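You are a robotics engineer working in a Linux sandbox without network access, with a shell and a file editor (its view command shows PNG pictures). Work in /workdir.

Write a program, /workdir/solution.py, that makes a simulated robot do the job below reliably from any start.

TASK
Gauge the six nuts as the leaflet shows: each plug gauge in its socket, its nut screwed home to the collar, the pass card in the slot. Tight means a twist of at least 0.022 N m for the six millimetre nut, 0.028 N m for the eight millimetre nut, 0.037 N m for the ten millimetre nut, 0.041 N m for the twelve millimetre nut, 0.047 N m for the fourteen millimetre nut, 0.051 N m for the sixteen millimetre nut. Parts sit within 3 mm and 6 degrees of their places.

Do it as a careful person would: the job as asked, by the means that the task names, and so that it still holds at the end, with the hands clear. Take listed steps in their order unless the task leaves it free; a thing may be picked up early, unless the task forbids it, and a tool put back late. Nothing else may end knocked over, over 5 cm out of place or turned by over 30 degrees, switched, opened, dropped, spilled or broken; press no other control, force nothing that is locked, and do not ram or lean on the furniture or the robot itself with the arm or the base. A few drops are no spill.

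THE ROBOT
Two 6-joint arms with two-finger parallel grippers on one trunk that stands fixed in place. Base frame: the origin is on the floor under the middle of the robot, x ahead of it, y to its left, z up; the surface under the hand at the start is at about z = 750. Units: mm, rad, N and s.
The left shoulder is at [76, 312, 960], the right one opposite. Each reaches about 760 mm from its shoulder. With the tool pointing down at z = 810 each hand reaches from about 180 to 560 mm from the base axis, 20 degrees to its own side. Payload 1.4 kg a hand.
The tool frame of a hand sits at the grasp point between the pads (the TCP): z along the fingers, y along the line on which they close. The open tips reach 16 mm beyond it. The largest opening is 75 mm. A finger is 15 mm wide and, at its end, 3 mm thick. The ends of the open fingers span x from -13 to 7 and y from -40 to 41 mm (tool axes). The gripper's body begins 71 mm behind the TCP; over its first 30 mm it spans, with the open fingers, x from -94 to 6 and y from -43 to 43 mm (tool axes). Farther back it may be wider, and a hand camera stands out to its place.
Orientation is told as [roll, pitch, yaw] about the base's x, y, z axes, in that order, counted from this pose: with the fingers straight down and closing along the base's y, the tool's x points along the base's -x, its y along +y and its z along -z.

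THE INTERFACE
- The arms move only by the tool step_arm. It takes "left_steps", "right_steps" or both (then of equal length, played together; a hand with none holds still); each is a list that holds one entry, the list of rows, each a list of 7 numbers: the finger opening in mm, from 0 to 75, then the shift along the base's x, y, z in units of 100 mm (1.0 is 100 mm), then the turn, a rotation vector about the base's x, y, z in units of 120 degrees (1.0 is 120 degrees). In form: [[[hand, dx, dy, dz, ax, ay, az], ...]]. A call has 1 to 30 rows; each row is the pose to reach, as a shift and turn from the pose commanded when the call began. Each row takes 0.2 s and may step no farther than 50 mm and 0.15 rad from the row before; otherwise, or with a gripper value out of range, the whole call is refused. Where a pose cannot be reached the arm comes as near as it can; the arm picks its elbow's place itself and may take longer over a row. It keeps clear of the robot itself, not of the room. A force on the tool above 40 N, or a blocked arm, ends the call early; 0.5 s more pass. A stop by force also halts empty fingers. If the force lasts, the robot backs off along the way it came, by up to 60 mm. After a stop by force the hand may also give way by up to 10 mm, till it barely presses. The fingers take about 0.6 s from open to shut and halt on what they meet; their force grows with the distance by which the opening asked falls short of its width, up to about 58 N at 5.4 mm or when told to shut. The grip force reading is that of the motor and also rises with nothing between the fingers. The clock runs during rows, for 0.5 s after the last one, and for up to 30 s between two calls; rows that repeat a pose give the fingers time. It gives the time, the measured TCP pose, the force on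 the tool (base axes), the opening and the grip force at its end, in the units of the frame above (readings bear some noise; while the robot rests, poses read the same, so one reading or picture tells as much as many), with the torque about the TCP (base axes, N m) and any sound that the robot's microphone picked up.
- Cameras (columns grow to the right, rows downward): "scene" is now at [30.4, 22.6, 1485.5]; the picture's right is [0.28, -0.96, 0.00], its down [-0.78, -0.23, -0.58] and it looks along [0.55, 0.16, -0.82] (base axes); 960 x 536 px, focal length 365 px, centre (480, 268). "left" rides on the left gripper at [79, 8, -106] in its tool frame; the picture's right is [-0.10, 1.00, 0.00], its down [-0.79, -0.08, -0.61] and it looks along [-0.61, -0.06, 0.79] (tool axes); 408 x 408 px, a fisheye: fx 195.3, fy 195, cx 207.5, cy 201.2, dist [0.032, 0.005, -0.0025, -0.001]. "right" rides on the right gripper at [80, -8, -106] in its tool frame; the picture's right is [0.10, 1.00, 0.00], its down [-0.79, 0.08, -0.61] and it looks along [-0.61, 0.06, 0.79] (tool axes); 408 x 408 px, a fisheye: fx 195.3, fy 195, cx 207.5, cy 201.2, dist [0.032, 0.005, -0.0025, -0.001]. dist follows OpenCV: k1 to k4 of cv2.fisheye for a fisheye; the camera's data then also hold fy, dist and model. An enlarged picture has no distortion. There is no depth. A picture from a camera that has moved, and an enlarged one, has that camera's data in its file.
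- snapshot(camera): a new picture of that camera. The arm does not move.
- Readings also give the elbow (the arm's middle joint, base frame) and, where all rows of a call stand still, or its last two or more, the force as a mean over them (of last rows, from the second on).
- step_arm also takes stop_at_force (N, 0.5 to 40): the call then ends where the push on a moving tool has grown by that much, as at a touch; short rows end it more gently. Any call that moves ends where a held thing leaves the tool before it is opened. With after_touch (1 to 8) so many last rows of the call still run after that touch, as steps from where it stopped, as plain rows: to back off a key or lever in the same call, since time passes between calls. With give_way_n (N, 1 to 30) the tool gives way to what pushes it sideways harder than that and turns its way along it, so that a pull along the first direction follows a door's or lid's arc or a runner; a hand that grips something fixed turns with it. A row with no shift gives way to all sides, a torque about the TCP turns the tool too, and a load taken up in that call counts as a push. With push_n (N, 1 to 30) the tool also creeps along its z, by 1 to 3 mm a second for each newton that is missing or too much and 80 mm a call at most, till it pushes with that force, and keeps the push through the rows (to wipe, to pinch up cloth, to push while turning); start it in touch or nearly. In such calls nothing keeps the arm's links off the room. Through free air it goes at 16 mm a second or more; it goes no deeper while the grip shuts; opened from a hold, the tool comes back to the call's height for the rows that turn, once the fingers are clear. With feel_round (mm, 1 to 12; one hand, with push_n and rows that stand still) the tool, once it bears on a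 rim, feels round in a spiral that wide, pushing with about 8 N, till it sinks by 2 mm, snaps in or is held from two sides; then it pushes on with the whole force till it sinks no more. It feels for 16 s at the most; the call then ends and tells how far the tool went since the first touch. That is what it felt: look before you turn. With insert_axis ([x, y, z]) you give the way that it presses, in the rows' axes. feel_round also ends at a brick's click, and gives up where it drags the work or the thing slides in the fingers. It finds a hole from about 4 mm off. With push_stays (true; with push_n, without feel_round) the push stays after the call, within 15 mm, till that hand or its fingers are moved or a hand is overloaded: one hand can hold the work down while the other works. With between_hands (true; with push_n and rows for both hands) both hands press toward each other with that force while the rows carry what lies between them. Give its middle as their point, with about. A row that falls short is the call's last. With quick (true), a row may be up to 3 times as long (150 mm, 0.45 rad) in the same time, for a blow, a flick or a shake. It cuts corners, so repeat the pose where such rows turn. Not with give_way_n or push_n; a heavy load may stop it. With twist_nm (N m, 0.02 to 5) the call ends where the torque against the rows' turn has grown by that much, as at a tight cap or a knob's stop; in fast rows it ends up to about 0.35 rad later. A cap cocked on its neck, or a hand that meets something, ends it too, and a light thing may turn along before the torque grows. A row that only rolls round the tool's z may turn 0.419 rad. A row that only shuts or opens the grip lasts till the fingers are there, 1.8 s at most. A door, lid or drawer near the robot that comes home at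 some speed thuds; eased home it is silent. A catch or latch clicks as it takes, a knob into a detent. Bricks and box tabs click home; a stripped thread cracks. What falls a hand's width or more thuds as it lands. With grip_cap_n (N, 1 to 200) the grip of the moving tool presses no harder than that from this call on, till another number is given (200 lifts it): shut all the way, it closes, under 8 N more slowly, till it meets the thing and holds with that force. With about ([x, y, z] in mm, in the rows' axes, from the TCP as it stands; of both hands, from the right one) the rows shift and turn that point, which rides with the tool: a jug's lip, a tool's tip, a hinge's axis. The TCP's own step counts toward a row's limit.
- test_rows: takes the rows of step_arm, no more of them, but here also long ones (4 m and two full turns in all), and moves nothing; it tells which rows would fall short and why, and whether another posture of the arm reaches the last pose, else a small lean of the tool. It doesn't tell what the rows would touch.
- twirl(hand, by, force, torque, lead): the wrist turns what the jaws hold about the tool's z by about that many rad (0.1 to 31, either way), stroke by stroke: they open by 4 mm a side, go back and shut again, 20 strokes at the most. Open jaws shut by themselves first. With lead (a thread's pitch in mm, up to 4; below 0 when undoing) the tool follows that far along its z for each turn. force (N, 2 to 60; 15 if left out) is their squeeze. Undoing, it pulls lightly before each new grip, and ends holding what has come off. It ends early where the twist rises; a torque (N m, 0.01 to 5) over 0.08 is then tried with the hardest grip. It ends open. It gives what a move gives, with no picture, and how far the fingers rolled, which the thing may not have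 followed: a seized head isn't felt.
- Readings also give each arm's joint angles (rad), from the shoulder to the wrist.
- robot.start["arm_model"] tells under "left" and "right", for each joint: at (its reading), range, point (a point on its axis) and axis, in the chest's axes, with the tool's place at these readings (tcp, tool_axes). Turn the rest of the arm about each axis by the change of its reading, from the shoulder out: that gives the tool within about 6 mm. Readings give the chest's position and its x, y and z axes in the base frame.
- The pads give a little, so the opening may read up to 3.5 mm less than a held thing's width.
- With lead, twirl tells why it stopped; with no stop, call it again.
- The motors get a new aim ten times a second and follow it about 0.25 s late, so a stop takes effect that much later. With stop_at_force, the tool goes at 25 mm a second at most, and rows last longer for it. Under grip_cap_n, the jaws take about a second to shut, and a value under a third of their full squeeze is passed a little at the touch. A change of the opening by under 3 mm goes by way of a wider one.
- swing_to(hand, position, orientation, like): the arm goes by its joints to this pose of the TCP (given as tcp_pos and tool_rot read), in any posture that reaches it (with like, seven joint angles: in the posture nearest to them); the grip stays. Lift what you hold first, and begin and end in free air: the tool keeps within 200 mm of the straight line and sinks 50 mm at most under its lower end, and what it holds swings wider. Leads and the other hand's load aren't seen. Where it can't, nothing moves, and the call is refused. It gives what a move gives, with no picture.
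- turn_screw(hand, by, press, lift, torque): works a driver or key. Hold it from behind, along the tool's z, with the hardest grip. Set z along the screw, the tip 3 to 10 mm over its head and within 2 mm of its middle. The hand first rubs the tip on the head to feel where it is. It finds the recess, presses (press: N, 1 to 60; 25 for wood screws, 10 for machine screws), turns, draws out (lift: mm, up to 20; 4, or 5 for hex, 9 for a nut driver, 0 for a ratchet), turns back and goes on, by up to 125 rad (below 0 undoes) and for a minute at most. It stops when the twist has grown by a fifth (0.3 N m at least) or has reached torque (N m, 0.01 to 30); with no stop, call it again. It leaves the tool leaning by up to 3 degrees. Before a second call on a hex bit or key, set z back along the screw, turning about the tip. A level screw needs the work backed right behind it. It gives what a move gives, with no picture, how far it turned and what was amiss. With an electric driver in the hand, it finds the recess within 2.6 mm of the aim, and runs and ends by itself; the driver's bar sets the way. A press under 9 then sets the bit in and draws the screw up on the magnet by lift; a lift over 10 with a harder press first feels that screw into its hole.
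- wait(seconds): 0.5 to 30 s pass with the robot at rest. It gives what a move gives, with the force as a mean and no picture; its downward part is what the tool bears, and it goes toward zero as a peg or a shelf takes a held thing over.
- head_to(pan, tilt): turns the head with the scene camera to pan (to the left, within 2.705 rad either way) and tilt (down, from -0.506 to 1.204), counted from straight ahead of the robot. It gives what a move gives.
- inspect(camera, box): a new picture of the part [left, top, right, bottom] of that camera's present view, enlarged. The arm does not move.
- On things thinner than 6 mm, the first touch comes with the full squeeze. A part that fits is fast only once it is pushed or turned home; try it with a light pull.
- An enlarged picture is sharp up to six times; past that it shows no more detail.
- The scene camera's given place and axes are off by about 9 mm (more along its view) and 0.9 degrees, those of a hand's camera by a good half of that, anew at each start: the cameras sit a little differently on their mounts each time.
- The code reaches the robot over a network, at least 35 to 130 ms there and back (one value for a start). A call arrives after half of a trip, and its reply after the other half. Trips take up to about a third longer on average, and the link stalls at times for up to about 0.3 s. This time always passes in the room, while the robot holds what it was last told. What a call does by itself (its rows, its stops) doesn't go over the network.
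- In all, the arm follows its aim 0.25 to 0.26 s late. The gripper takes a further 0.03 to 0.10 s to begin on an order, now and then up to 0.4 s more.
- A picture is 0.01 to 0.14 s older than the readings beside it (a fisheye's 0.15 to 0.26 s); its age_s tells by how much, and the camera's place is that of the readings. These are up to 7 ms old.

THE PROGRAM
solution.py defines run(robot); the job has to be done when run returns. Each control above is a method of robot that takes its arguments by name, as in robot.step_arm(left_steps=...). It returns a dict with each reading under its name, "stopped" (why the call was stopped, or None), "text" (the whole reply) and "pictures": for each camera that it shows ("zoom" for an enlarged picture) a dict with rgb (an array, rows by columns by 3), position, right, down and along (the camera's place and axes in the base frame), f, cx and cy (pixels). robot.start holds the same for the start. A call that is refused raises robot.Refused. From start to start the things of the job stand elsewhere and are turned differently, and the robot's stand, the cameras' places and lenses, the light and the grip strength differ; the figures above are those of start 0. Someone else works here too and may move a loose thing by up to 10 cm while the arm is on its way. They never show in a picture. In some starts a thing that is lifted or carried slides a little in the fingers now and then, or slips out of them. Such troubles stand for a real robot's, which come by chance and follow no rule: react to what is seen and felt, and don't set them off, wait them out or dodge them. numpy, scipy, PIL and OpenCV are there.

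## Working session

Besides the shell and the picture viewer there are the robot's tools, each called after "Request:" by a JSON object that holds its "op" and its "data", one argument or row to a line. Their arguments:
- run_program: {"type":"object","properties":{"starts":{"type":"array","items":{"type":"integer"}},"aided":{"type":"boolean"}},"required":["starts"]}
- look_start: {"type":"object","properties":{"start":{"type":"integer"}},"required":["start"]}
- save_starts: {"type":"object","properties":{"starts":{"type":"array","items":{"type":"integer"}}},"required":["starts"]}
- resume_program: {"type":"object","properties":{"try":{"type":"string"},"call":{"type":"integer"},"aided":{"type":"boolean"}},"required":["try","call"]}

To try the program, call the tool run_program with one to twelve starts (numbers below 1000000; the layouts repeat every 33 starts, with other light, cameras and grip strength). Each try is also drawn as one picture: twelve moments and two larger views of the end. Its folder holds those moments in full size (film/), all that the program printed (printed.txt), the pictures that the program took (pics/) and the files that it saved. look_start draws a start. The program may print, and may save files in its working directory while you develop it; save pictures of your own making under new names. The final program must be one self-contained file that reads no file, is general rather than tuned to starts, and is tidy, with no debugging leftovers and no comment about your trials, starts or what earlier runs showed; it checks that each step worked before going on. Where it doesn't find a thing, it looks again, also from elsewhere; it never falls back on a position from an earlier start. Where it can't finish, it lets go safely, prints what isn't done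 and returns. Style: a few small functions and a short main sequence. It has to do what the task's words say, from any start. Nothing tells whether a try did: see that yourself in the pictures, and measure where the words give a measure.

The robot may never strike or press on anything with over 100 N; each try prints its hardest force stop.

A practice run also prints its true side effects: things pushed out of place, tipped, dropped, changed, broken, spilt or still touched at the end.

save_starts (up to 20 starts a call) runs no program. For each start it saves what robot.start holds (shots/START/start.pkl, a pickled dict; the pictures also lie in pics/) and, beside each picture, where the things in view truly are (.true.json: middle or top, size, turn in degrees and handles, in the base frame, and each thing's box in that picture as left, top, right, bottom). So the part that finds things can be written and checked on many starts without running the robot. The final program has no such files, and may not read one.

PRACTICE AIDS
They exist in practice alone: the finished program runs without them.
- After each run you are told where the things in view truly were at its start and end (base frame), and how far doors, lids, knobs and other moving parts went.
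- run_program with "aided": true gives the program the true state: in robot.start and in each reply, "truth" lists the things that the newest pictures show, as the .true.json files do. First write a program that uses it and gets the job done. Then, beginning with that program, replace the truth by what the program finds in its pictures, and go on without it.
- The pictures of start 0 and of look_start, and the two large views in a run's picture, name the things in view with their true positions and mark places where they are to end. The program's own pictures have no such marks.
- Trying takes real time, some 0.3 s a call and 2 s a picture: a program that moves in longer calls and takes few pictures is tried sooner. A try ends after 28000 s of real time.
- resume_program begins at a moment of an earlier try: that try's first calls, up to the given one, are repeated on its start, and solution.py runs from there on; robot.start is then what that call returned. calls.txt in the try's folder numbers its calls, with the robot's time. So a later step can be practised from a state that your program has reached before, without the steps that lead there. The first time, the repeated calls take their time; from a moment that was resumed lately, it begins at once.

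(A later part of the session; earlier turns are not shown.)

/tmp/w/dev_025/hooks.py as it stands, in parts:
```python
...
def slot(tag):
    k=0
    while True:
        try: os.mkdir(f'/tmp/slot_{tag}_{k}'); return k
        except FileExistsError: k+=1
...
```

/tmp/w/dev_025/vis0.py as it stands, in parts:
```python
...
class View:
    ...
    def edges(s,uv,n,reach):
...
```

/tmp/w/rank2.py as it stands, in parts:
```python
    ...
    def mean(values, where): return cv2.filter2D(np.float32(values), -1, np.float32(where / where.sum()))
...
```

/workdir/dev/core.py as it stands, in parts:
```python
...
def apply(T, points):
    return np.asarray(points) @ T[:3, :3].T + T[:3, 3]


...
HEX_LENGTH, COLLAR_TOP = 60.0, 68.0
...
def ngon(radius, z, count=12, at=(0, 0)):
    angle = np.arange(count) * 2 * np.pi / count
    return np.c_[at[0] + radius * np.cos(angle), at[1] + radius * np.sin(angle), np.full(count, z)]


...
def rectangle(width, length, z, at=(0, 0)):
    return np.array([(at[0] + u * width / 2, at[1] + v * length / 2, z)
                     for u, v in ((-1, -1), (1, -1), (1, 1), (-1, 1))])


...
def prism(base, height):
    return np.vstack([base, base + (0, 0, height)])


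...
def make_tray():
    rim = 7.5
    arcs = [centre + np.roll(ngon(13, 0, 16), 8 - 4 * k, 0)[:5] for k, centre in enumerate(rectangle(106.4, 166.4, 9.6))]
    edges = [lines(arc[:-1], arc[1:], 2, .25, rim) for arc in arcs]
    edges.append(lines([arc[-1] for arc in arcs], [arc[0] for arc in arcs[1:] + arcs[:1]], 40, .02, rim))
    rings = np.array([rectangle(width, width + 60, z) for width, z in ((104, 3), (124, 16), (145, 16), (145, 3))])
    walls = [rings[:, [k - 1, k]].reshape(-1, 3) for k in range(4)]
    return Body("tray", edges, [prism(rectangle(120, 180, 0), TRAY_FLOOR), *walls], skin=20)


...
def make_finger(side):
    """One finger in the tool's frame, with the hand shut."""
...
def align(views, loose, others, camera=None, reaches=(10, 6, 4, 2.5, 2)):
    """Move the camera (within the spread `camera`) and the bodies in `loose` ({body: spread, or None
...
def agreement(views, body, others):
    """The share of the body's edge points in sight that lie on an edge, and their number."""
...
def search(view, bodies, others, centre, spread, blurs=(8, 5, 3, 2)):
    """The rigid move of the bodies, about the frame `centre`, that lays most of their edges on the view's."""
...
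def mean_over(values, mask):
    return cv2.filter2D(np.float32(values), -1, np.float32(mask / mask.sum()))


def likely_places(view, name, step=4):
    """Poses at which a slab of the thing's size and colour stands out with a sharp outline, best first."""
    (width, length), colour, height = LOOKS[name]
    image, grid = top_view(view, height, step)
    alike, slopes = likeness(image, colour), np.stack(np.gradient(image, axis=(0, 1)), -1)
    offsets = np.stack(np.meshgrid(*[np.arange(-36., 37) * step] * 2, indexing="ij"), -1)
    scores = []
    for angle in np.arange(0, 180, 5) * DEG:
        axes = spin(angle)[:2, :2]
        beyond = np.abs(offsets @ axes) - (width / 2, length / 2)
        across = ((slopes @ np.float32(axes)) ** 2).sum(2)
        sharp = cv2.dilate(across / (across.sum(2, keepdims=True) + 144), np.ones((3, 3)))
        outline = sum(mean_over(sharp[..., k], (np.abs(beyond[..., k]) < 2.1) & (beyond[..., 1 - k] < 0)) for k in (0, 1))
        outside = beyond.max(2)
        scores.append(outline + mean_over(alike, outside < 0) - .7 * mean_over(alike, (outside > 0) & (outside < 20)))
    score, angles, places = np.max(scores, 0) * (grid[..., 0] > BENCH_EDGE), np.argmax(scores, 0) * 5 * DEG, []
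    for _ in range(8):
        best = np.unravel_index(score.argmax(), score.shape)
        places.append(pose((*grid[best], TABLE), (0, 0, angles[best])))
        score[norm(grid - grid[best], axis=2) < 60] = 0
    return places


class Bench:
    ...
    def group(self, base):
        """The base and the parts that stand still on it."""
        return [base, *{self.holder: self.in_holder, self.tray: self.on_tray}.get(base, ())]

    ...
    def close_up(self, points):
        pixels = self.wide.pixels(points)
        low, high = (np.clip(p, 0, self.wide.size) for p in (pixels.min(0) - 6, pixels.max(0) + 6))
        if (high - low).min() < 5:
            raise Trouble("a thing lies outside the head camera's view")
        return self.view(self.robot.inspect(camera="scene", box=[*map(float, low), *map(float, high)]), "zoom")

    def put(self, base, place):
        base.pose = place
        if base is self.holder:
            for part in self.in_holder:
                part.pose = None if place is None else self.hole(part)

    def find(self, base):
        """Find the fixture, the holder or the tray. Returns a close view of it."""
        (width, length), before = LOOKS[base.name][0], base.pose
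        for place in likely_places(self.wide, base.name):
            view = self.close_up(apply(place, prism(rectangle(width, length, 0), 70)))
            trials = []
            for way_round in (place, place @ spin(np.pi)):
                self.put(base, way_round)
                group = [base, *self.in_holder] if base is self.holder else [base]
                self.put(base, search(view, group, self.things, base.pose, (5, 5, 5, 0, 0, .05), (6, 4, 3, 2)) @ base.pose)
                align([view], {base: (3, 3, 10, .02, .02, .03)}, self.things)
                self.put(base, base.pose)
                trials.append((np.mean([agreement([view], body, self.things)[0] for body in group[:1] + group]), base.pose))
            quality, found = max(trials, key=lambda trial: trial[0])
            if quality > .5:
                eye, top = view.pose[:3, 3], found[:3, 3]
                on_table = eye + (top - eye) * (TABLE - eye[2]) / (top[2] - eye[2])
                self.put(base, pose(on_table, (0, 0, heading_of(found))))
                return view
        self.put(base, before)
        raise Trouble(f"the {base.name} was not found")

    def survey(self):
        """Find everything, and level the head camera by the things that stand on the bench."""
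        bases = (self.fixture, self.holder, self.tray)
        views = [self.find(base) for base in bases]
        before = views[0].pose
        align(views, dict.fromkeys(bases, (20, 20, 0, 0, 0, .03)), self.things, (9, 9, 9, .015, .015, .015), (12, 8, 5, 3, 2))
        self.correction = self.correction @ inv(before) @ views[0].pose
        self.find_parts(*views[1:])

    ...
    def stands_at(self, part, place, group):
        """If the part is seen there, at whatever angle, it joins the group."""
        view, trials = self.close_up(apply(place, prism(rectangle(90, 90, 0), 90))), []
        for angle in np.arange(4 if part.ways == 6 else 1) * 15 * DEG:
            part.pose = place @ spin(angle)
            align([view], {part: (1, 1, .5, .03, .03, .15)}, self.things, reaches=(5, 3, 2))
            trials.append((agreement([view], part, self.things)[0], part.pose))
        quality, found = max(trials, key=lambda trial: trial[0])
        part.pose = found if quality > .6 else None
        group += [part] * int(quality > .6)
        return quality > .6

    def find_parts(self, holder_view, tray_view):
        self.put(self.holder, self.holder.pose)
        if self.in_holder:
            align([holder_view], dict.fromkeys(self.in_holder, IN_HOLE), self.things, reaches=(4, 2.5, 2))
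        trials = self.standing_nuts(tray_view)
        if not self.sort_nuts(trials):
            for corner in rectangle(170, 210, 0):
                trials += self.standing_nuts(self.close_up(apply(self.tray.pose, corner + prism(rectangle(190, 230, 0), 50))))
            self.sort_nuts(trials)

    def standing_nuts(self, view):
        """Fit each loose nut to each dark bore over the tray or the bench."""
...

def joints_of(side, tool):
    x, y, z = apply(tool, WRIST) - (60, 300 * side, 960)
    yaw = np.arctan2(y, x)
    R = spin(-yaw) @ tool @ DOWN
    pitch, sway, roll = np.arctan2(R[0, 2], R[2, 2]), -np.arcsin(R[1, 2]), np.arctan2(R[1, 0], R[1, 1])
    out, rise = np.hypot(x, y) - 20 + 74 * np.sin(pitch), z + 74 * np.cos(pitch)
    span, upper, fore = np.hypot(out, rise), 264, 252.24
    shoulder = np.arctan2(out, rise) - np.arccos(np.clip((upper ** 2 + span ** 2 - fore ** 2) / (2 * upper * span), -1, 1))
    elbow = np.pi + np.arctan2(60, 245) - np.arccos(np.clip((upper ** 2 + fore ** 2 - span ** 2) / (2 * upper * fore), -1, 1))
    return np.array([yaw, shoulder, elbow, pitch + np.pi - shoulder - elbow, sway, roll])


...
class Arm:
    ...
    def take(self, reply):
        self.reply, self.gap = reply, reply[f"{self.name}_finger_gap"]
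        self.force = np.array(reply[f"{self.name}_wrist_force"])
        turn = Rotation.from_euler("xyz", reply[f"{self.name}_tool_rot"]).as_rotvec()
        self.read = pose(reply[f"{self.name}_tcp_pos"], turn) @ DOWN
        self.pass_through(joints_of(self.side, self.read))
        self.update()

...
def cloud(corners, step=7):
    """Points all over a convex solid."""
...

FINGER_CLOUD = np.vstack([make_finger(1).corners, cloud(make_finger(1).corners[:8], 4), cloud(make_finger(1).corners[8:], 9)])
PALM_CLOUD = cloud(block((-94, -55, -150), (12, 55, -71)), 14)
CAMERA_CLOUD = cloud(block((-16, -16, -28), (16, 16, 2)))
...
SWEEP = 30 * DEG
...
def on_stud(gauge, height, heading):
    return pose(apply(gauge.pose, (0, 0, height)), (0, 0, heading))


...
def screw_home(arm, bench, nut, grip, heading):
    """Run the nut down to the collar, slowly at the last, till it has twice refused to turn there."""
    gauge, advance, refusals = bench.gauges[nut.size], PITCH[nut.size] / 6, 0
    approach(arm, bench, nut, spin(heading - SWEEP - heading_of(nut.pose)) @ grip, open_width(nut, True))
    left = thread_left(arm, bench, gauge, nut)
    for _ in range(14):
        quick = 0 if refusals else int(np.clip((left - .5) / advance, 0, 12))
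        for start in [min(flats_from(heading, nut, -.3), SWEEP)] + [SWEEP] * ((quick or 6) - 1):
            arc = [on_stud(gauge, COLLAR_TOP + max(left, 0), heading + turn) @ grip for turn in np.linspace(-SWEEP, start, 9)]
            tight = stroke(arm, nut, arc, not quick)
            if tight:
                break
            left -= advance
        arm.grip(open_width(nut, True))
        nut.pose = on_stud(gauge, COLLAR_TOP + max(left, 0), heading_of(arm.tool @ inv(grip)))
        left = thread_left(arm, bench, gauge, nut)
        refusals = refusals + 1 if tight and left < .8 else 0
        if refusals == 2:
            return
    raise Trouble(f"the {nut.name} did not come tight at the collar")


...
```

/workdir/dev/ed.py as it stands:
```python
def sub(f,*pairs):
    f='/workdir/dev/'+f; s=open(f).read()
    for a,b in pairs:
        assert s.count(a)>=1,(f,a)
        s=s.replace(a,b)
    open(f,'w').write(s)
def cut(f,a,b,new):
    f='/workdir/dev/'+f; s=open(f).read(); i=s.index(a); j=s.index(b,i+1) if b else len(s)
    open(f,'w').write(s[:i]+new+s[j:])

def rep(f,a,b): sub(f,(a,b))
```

```bash
cd /workdir/dev; rm -rf /tmp/w/dev_027; cp -r /workdir/dev /tmp/w/dev_027; python3 - <<'E'
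from ed import *
s=open('p1_geom.py').read()
open('p1_geom.py','w').write('''"""First off thread check: six plug gauges into their sockets, six nuts home to the collars, the pass card in its slot.

The head camera finds the things by fitting their known shapes to edges. Each hand's camera does the same close up,
which shows how far the soft arm truly is from its readings, and whether a step has worked.
"""
'''+s)
sub('p2_models.py',('''    arcs = [centre + np.roll(ngon(13, 0, 16), 8 - 4 * k, 0)[:5] for k, centre in enumerate(rectangle(106.4, 166.4, 9.6))]
''','''    centres = rectangle(106.4, 166.4, 9.6)
    arcs = [centre + np.roll(ngon(13, 0, 16), 8 - 4 * k, 0)[:5] for k, centre in enumerate(centres)]
'''))
sub('p4_survey.py',('''        outline = sum(mean_over(sharp[..., k], (np.abs(beyond[..., k]) < 2.1) & (beyond[..., 1 - k] < 0)) for k in (0, 1))
''','''        sides = (np.abs(beyond) < 2.1) & (beyond[..., ::-1] < 0)
        outline = sum(mean_over(sharp[..., k], sides[..., k]) for k in (0, 1))
'''),('''                self.put(base, search(view, group, self.things, base.pose, (5, 5, 5, 0, 0, .05), (6, 4, 3, 2)) @ base.pose)
''','''                move = search(view, group, self.things, base.pose, (5, 5, 5, 0, 0, .05), (6, 4, 3, 2))
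                self.put(base, move @ base.pose)
'''),('''                trials.append((np.mean([agreement([view], body, self.things)[0] for body in group[:1] + group]), base.pose))
''','''                quality = np.mean([agreement([view], body, self.things)[0] for body in [base] + group])
                trials.append((quality, base.pose))
'''),('''        before = views[0].pose
        align(views, dict.fromkeys(bases, (20, 20, 0, 0, 0, .03)), self.things, (9, 9, 9, .015, .015, .015), (12, 8, 5, 3, 2))
''','''        before, loose = views[0].pose, dict.fromkeys(bases, (20, 20, 0, 0, 0, .03))
        align(views, loose, self.things, (9, 9, 9, .015, .015, .015), (12, 8, 5, 3, 2))
'''),('''                trials += self.standing_nuts(self.close_up(apply(self.tray.pose, corner + prism(rectangle(190, 230, 0), 50))))
''','''                quarter = apply(self.tray.pose, corner + prism(rectangle(190, 230, 0), 50))
                trials += self.standing_nuts(self.close_up(quarter))
'''),('''        part.pose = found if quality > .6 else None
        group += [part] * int(quality > .6)
        return quality > .6
''','''        part.pose = None
        if quality > .6:
            part.pose = found
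            group.append(part)
        return part.pose is not None
'''))
sub('p5_arm.py',('''    shoulder = np.arctan2(out, rise) - np.arccos(np.clip((upper ** 2 + span ** 2 - fore ** 2) / (2 * upper * span), -1, 1))
    elbow = np.pi + np.arctan2(60, 245) - np.arccos(np.clip((upper ** 2 + fore ** 2 - span ** 2) / (2 * upper * fore), -1, 1))
''','''    shoulder = np.arctan2(out, rise) - corner_angle(upper, span, fore)
    elbow = np.pi + np.arctan2(60, 245) - corner_angle(upper, fore, span)
'''),('''def joints_of(side, tool):
''','''def corner_angle(a, b, opposite):
    return np.arccos(np.clip((a ** 2 + b ** 2 - opposite ** 2) / (2 * a * b), -1, 1))


def joints_of(side, tool):
'''),('''        self.reply, self.gap = reply, reply[f"{self.name}_finger_gap"]
        self.force = np.array(reply[f"{self.name}_wrist_force"])
''','''        self.gap = reply[f"{self.name}_finger_gap"]
'''))
sub('p6_plan.py',('''FINGER_CLOUD = np.vstack([make_finger(1).corners, cloud(make_finger(1).corners[:8], 4), cloud(make_finger(1).corners[8:], 9)])
''','''FINGER_CORNERS = make_finger(1).corners
FINGER_CLOUD = np.vstack([FINGER_CORNERS, cloud(FINGER_CORNERS[:8], 4), cloud(FINGER_CORNERS[8:], 9)])
'''))
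sub('p8_nuts.py',('''            arc = [on_stud(gauge, COLLAR_TOP + max(left, 0), heading + turn) @ grip for turn in np.linspace(-SWEEP, start, 9)]
''','''            turns = np.linspace(-SWEEP, start, 9)
            arc = [on_stud(gauge, COLLAR_TOP + max(left, 0), heading + turn) @ grip for turn in turns]
'''))
for f in ('p5_arm.py','p8_nuts.py'):
    s=open(f).read().rstrip('\n')+'\n\n\n'; open(f,'w').write(s)
E
./build.sh; diff /tmp/w/core_027.py core.py; awk 'length>120' core.py; cat hooks.py | sed -n 1,120p; cat pack.py
```

```text
0a1,5
> """First off thread check: six plug gauges into their sockets, six nuts home to the collars, the pass card in its slot.
> 
> The head camera finds the things by fitting their known shapes to edges. Each hand's camera does the same close up,
> which shows how far the soft arm truly is from its readings, and whether a step has worked.
> """
160c165,166
<     arcs = [centre + np.roll(ngon(13, 0, 16), 8 - 4 * k, 0)[:5] for k, centre in enumerate(rectangle(106.4, 166.4, 9.6))]
---
>     centres = rectangle(106.4, 166.4, 9.6)
>     arcs = [centre + np.roll(ngon(13, 0, 16), 8 - 4 * k, 0)[:5] for k, centre in enumerate(centres)]
408c414,415
<         outline = sum(mean_over(sharp[..., k], (np.abs(beyond[..., k]) < 2.1) & (beyond[..., 1 - k] < 0)) for k in (0, 1))
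---
>         sides = (np.abs(beyond) < 2.1) & (beyond[..., ::-1] < 0)
>         outline = sum(mean_over(sharp[..., k], sides[..., k]) for k in (0, 1))
483c490,491
<                 self.put(base, search(view, group, self.things, base.pose, (5, 5, 5, 0, 0, .05), (6, 4, 3, 2)) @ base.pose)
---
>                 move = search(view, group, self.things, base.pose, (5, 5, 5, 0, 0, .05), (6, 4, 3, 2))
>                 self.put(base, move @ base.pose)
486c494,495
<                 trials.append((np.mean([agreement([view], body, self.things)[0] for body in group[:1] + group]), base.pose))
---
>                 quality = np.mean([agreement([view], body, self.things)[0] for body in [base] + group])
>                 trials.append((quality, base.pose))
500,501c509,510
<         before = views[0].pose
<         align(views, dict.fromkeys(bases, (20, 20, 0, 0, 0, .03)), self.things, (9, 9, 9, .015, .015, .015), (12, 8, 5, 3, 2))
---
>         before, loose = views[0].pose, dict.fromkeys(bases, (20, 20, 0, 0, 0, .03))
>         align(views, loose, self.things, (9, 9, 9, .015, .015, .015), (12, 8, 5, 3, 2))
527,529c536,540
<         part.pose = found if quality > .6 else None
<         group += [part] * int(quality > .6)
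<         return quality > .6
---
>         part.pose = None
>         if quality > .6:
>             part.pose = found
>             group.append(part)
>         return part.pose is not None
538c549,550
<                 trials += self.standing_nuts(self.close_up(apply(self.tray.pose, corner + prism(rectangle(190, 230, 0), 50))))
---
>                 quarter = apply(self.tray.pose, corner + prism(rectangle(190, 230, 0), 50))
>                 trials += self.standing_nuts(self.close_up(quarter))
604a617,620
> def corner_angle(a, b, opposite):
>     return np.arccos(np.clip((a ** 2 + b ** 2 - opposite ** 2) / (2 * a * b), -1, 1))
> 
> 
612,613c628,629
<     shoulder = np.arctan2(out, rise) - np.arccos(np.clip((upper ** 2 + span ** 2 - fore ** 2) / (2 * upper * span), -1, 1))
<     elbow = np.pi + np.arctan2(60, 245) - np.arccos(np.clip((upper ** 2 + fore ** 2 - span ** 2) / (2 * upper * fore), -1, 1))
---
>     shoulder = np.arctan2(out, rise) - corner_angle(upper, span, fore)
>     elbow = np.pi + np.arctan2(60, 245) - corner_angle(upper, fore, span)
642,643c658
<         self.reply, self.gap = reply, reply[f"{self.name}_finger_gap"]
<         self.force = np.array(reply[f"{self.name}_wrist_force"])
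---
>         self.gap = reply[f"{self.name}_finger_gap"]
785a801,802
> 
> 
804c821,822
< FINGER_CLOUD = np.vstack([make_finger(1).corners, cloud(make_finger(1).corners[:8], 4), cloud(make_finger(1).corners[8:], 9)])
---
> FINGER_CORNERS = make_finger(1).corners
> FINGER_CLOUD = np.vstack([FINGER_CORNERS, cloud(FINGER_CORNERS[:8], 4), cloud(FINGER_CORNERS[8:], 9)])
1219c1237,1238
<             arc = [on_stud(gauge, COLLAR_TOP + max(left, 0), heading + turn) @ grip for turn in np.linspace(-SWEEP, start, 9)]
---
>             turns = np.linspace(-SWEEP, start, 9)
>             arc = [on_stud(gauge, COLLAR_TOP + max(left, 0), heading + turn) @ grip for turn in turns]
1247a1267,1268
> 
> 
"""Development logging: wraps functions of core."""
from dev import *
import traceback, functools
DBG=open('dbg.txt','w'); RB=[None]; PICS=[True]
def say(*a):
    print(RB[0].n,*a,file=DBG,flush=True)
def f1(v): return '['+' '.join('%.1f'%x for x in v)+']'
def miss(a,goal):
    v=as_vector(a.tool@inv(goal)); return f1(np.r_[(a.tool-goal)[:3,3],v[3:]/DEG])
def tname(part):
    n=part.name
    if 'gauge' in n: return NAMES[int(n[1:].split()[0])]+' plug'
    if 'nut' in n: return WORDS[int(n[1:].split()[0])]+' milli'
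    return 'pass card' if 'card' in n else n
def tru(part):
    for t in getattr(RB[0],'truth',[]):
        if t['name'].startswith(tname(part)) or (' ' not in part.name or 'card' in part.name) and tname(part) in t['name']: return f"true {t['centre']} yaw {t['yaw']} tilt {t.get('tilt')}"
    return ''
def hook(owner,name):
    def deco(f):
        orig=getattr(owner,name)
        @functools.wraps(orig)
        def g(*a,**k): return f(orig,*a,**k)
        setattr(owner,name,g)
    return deco
@hook(core,'sight')
def _(o,arm,bench,base,point,*a,**k):
    before=arm.tool; ih=arm.in_hand
    try: V=o(arm,bench,base,point,*a,**k)
    except Trouble as e: say('  sight FAILED',e); raise
    others=bench.things+arm.fingers
    say('  sight',arm.name[0],base and base.name,f1(vec(inv(before)@arm.tool)),base and 'q%.2f n%d'%agreement(V,base,others))
    if PICS[0]:
        for i,v in enumerate(V): show(RB[0],v,[t for t in bench.things if t.pose is not None]+arm.fingers,others,'ab'[i])
    return V
@hook(core,'refit')
def _(o,views,part,*a,**k):
    before=part.pose; q=o(views,part,*a,**k)
    say('    refit',part.name,'q%.2f'%q,f1(vec(up(-part.pivot)@inv(before)@part.pose@up(part.pivot))),'at',f1(apply(part.pose,(0,0,part.length/2))),tru(part)); return q
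@hook(core.Arm,'settle')
def _(o,arm,goal,within,*a,**k):
    n=RB[0].n; r=o(arm,goal,within,*a,**k); say('  settle',RB[0].n-n,miss(arm,goal),'trim',f1(arm.trim*1e3)); return r
@hook(core.Arm,'grip')
def _(o,arm,*a,**k):
    b=arm.tool; o(arm,*a,**k); say('  grip',a,'gap',arm.gap,miss(arm,b))
@hook(core.Arm,'take')
def _(o,arm,reply):
    o(arm,reply)
    L=[l for l in reply['text'].split('\n') if not l.startswith(('t:','left_','right_','chest','head','left joints','right joints'))] if reply is not RB[0].start else []
    if L or reply.get('stopped'): say('  TEXT',reply.get('stopped'),L)
@hook(core,'rise')
def _(o,arm,h,*a,**k):
    g=up(h)@arm.tool; o(arm,h,*a,**k); say('  rise',round(h),miss(arm,g),'gap',arm.gap)
@hook(core,'lower')
def _(o,arm,goal,*a,**k):
    n=RB[0].n; r=o(arm,goal,*a,**k); say('  lower',RB[0].n-n,miss(arm,goal),'lag',f1((arm.aim-arm.read)[:3,3])); return r
@hook(core,'choose_grip')
def _(o,arms,bench,part,*a,**k):
    n=RB[0].n; r=o(arms,bench,part,*a,**k); g=r[1]
    say('PLAN',part.name,r[0].name,'lean %.0f'%(np.arctan2(g[0,2],-g[2,2])/DEG),'h %.0f'%apply(g,GRIP)[2],'calls',RB[0].n-n,'t',r[0].reply['t']); return r
@hook(core,'persist')
def _(o,arms,bench,step,part):
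    w=bench.wide; checkpoint(RB[0],part.name.replace(' ','')[:5],(bench,arms)); return o(arms,bench,step,part)
def session(main):
    def run(robot):
        rb=RB[0]=Log(robot); t0=time.time()
        try: main(rb)
        except Exception as e: say(traceback.format_exc()); print('EXC',rb.n,repr(e))
        finally: rb.save(); print('calls',rb.n,'real',round(time.time()-t0))
    return run
class Replay:
    """Feeds the logged replies of a run again."""
    Refused=Exception
    def __init__(s,run,start,first=0): s.log=loadlog(run,start); s.start=s.log[0][2]; s.n=0; s.first=first
    def __getattr__(s,n):
        def f(**k):
            s.n+=1; name,_,r=s.log[s.n-s.first]
            assert name==n,(s.n,name,n)
            if r.get('truth'): s.truth=r['truth']
            return r
        if n=='truth': return []
        return f
@hook(core,'stroke')
def _(o,arm,nut,arc,careful):
    gaps=[]; f=arm.follow
    def g(*a,**k): f(*a,**k); gaps.append((arm.gap,miss(arm,a[0][-1]),arm.reply[arm.name+'_torque'][2]))
    arm.follow=g
    try: r=o(arm,nut,arc,careful)
    finally: del arm.follow
    say('  stroke',int(careful),'start',gaps[0][1],'end',gaps[-1][1],[x[0] for x in gaps[1:]],[x[2] for x in gaps[1:]],r); return r
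for name in ('thread_left','is_caught'):
    @hook(core,name)
    def _(o,*a,name=name,**k):
        r=o(*a,**k); say(' ',name.upper(),round(float(r),2)); return r
def slot(tag):
    k=0
    while True:
        try: os.mkdir(f'/tmp/slot_{tag}_{k}'); return k
        except FileExistsError: k+=1
@hook(core,'withdraw')
def _(o,arm):
    if arm.name=='right':
        say('WITHDRAW',[(t['name'][:9],t['centre'],t['yaw'],t.get('tilt')) for t in getattr(RB[0],'truth',[])])
    o(arm)
def _print(*a): print(RB[0].n,*a); say(*a)
core.print=_print
@hook(core.Bench,'review')
def _(o,b):
    o(b)
    for t in b.things: say('   review',t.name,None if t.pose is None else f1(apply(t.pose,(0,0,t.length/2))),tru(t))
"""Packs core and the logging hooks into one self-contained development solution."""
import sys
out=['import sys, types','SOURCES = {}']
for m in ('core','mont','tools','dev','hooks'):
    s=open(f'/workdir/dev/{m}.py').read().replace("sys.path.insert(0,'/workdir/dev')","pass")
    out.append(f'SOURCES[{m!r}] = {s!r}')
out.append('''for name, source in SOURCES.items():
    module = sys.modules[name] = types.ModuleType(name)
    exec(compile(source, name, "exec"), module.__dict__)
import core, hooks
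hooks.PICS[0] = False
run = hooks.session(core.run)
''')
open('/workdir/solution.py','w').write('\n'.join(out))
```

```bash
cd /workdir; cp dev/core.py solution.py; python3 -c "
import ast;ast.parse(open('solution.py').read())
import solution; print('ok')"; rm -rf __pycache__; grep -n "open(\|pickle\|truth\|print(" solution.py
```

```text
ok
1285:            print("Mishap:", trouble)
1366:            print("Mishap:", trouble)
1377:                print("Mishap:", trouble)
1391:        print("Stopped:", trouble)
1393:    print("Not done: " + ", ".join(part.name for _, part in steps) if steps else "All six nuts are gauged.")
```

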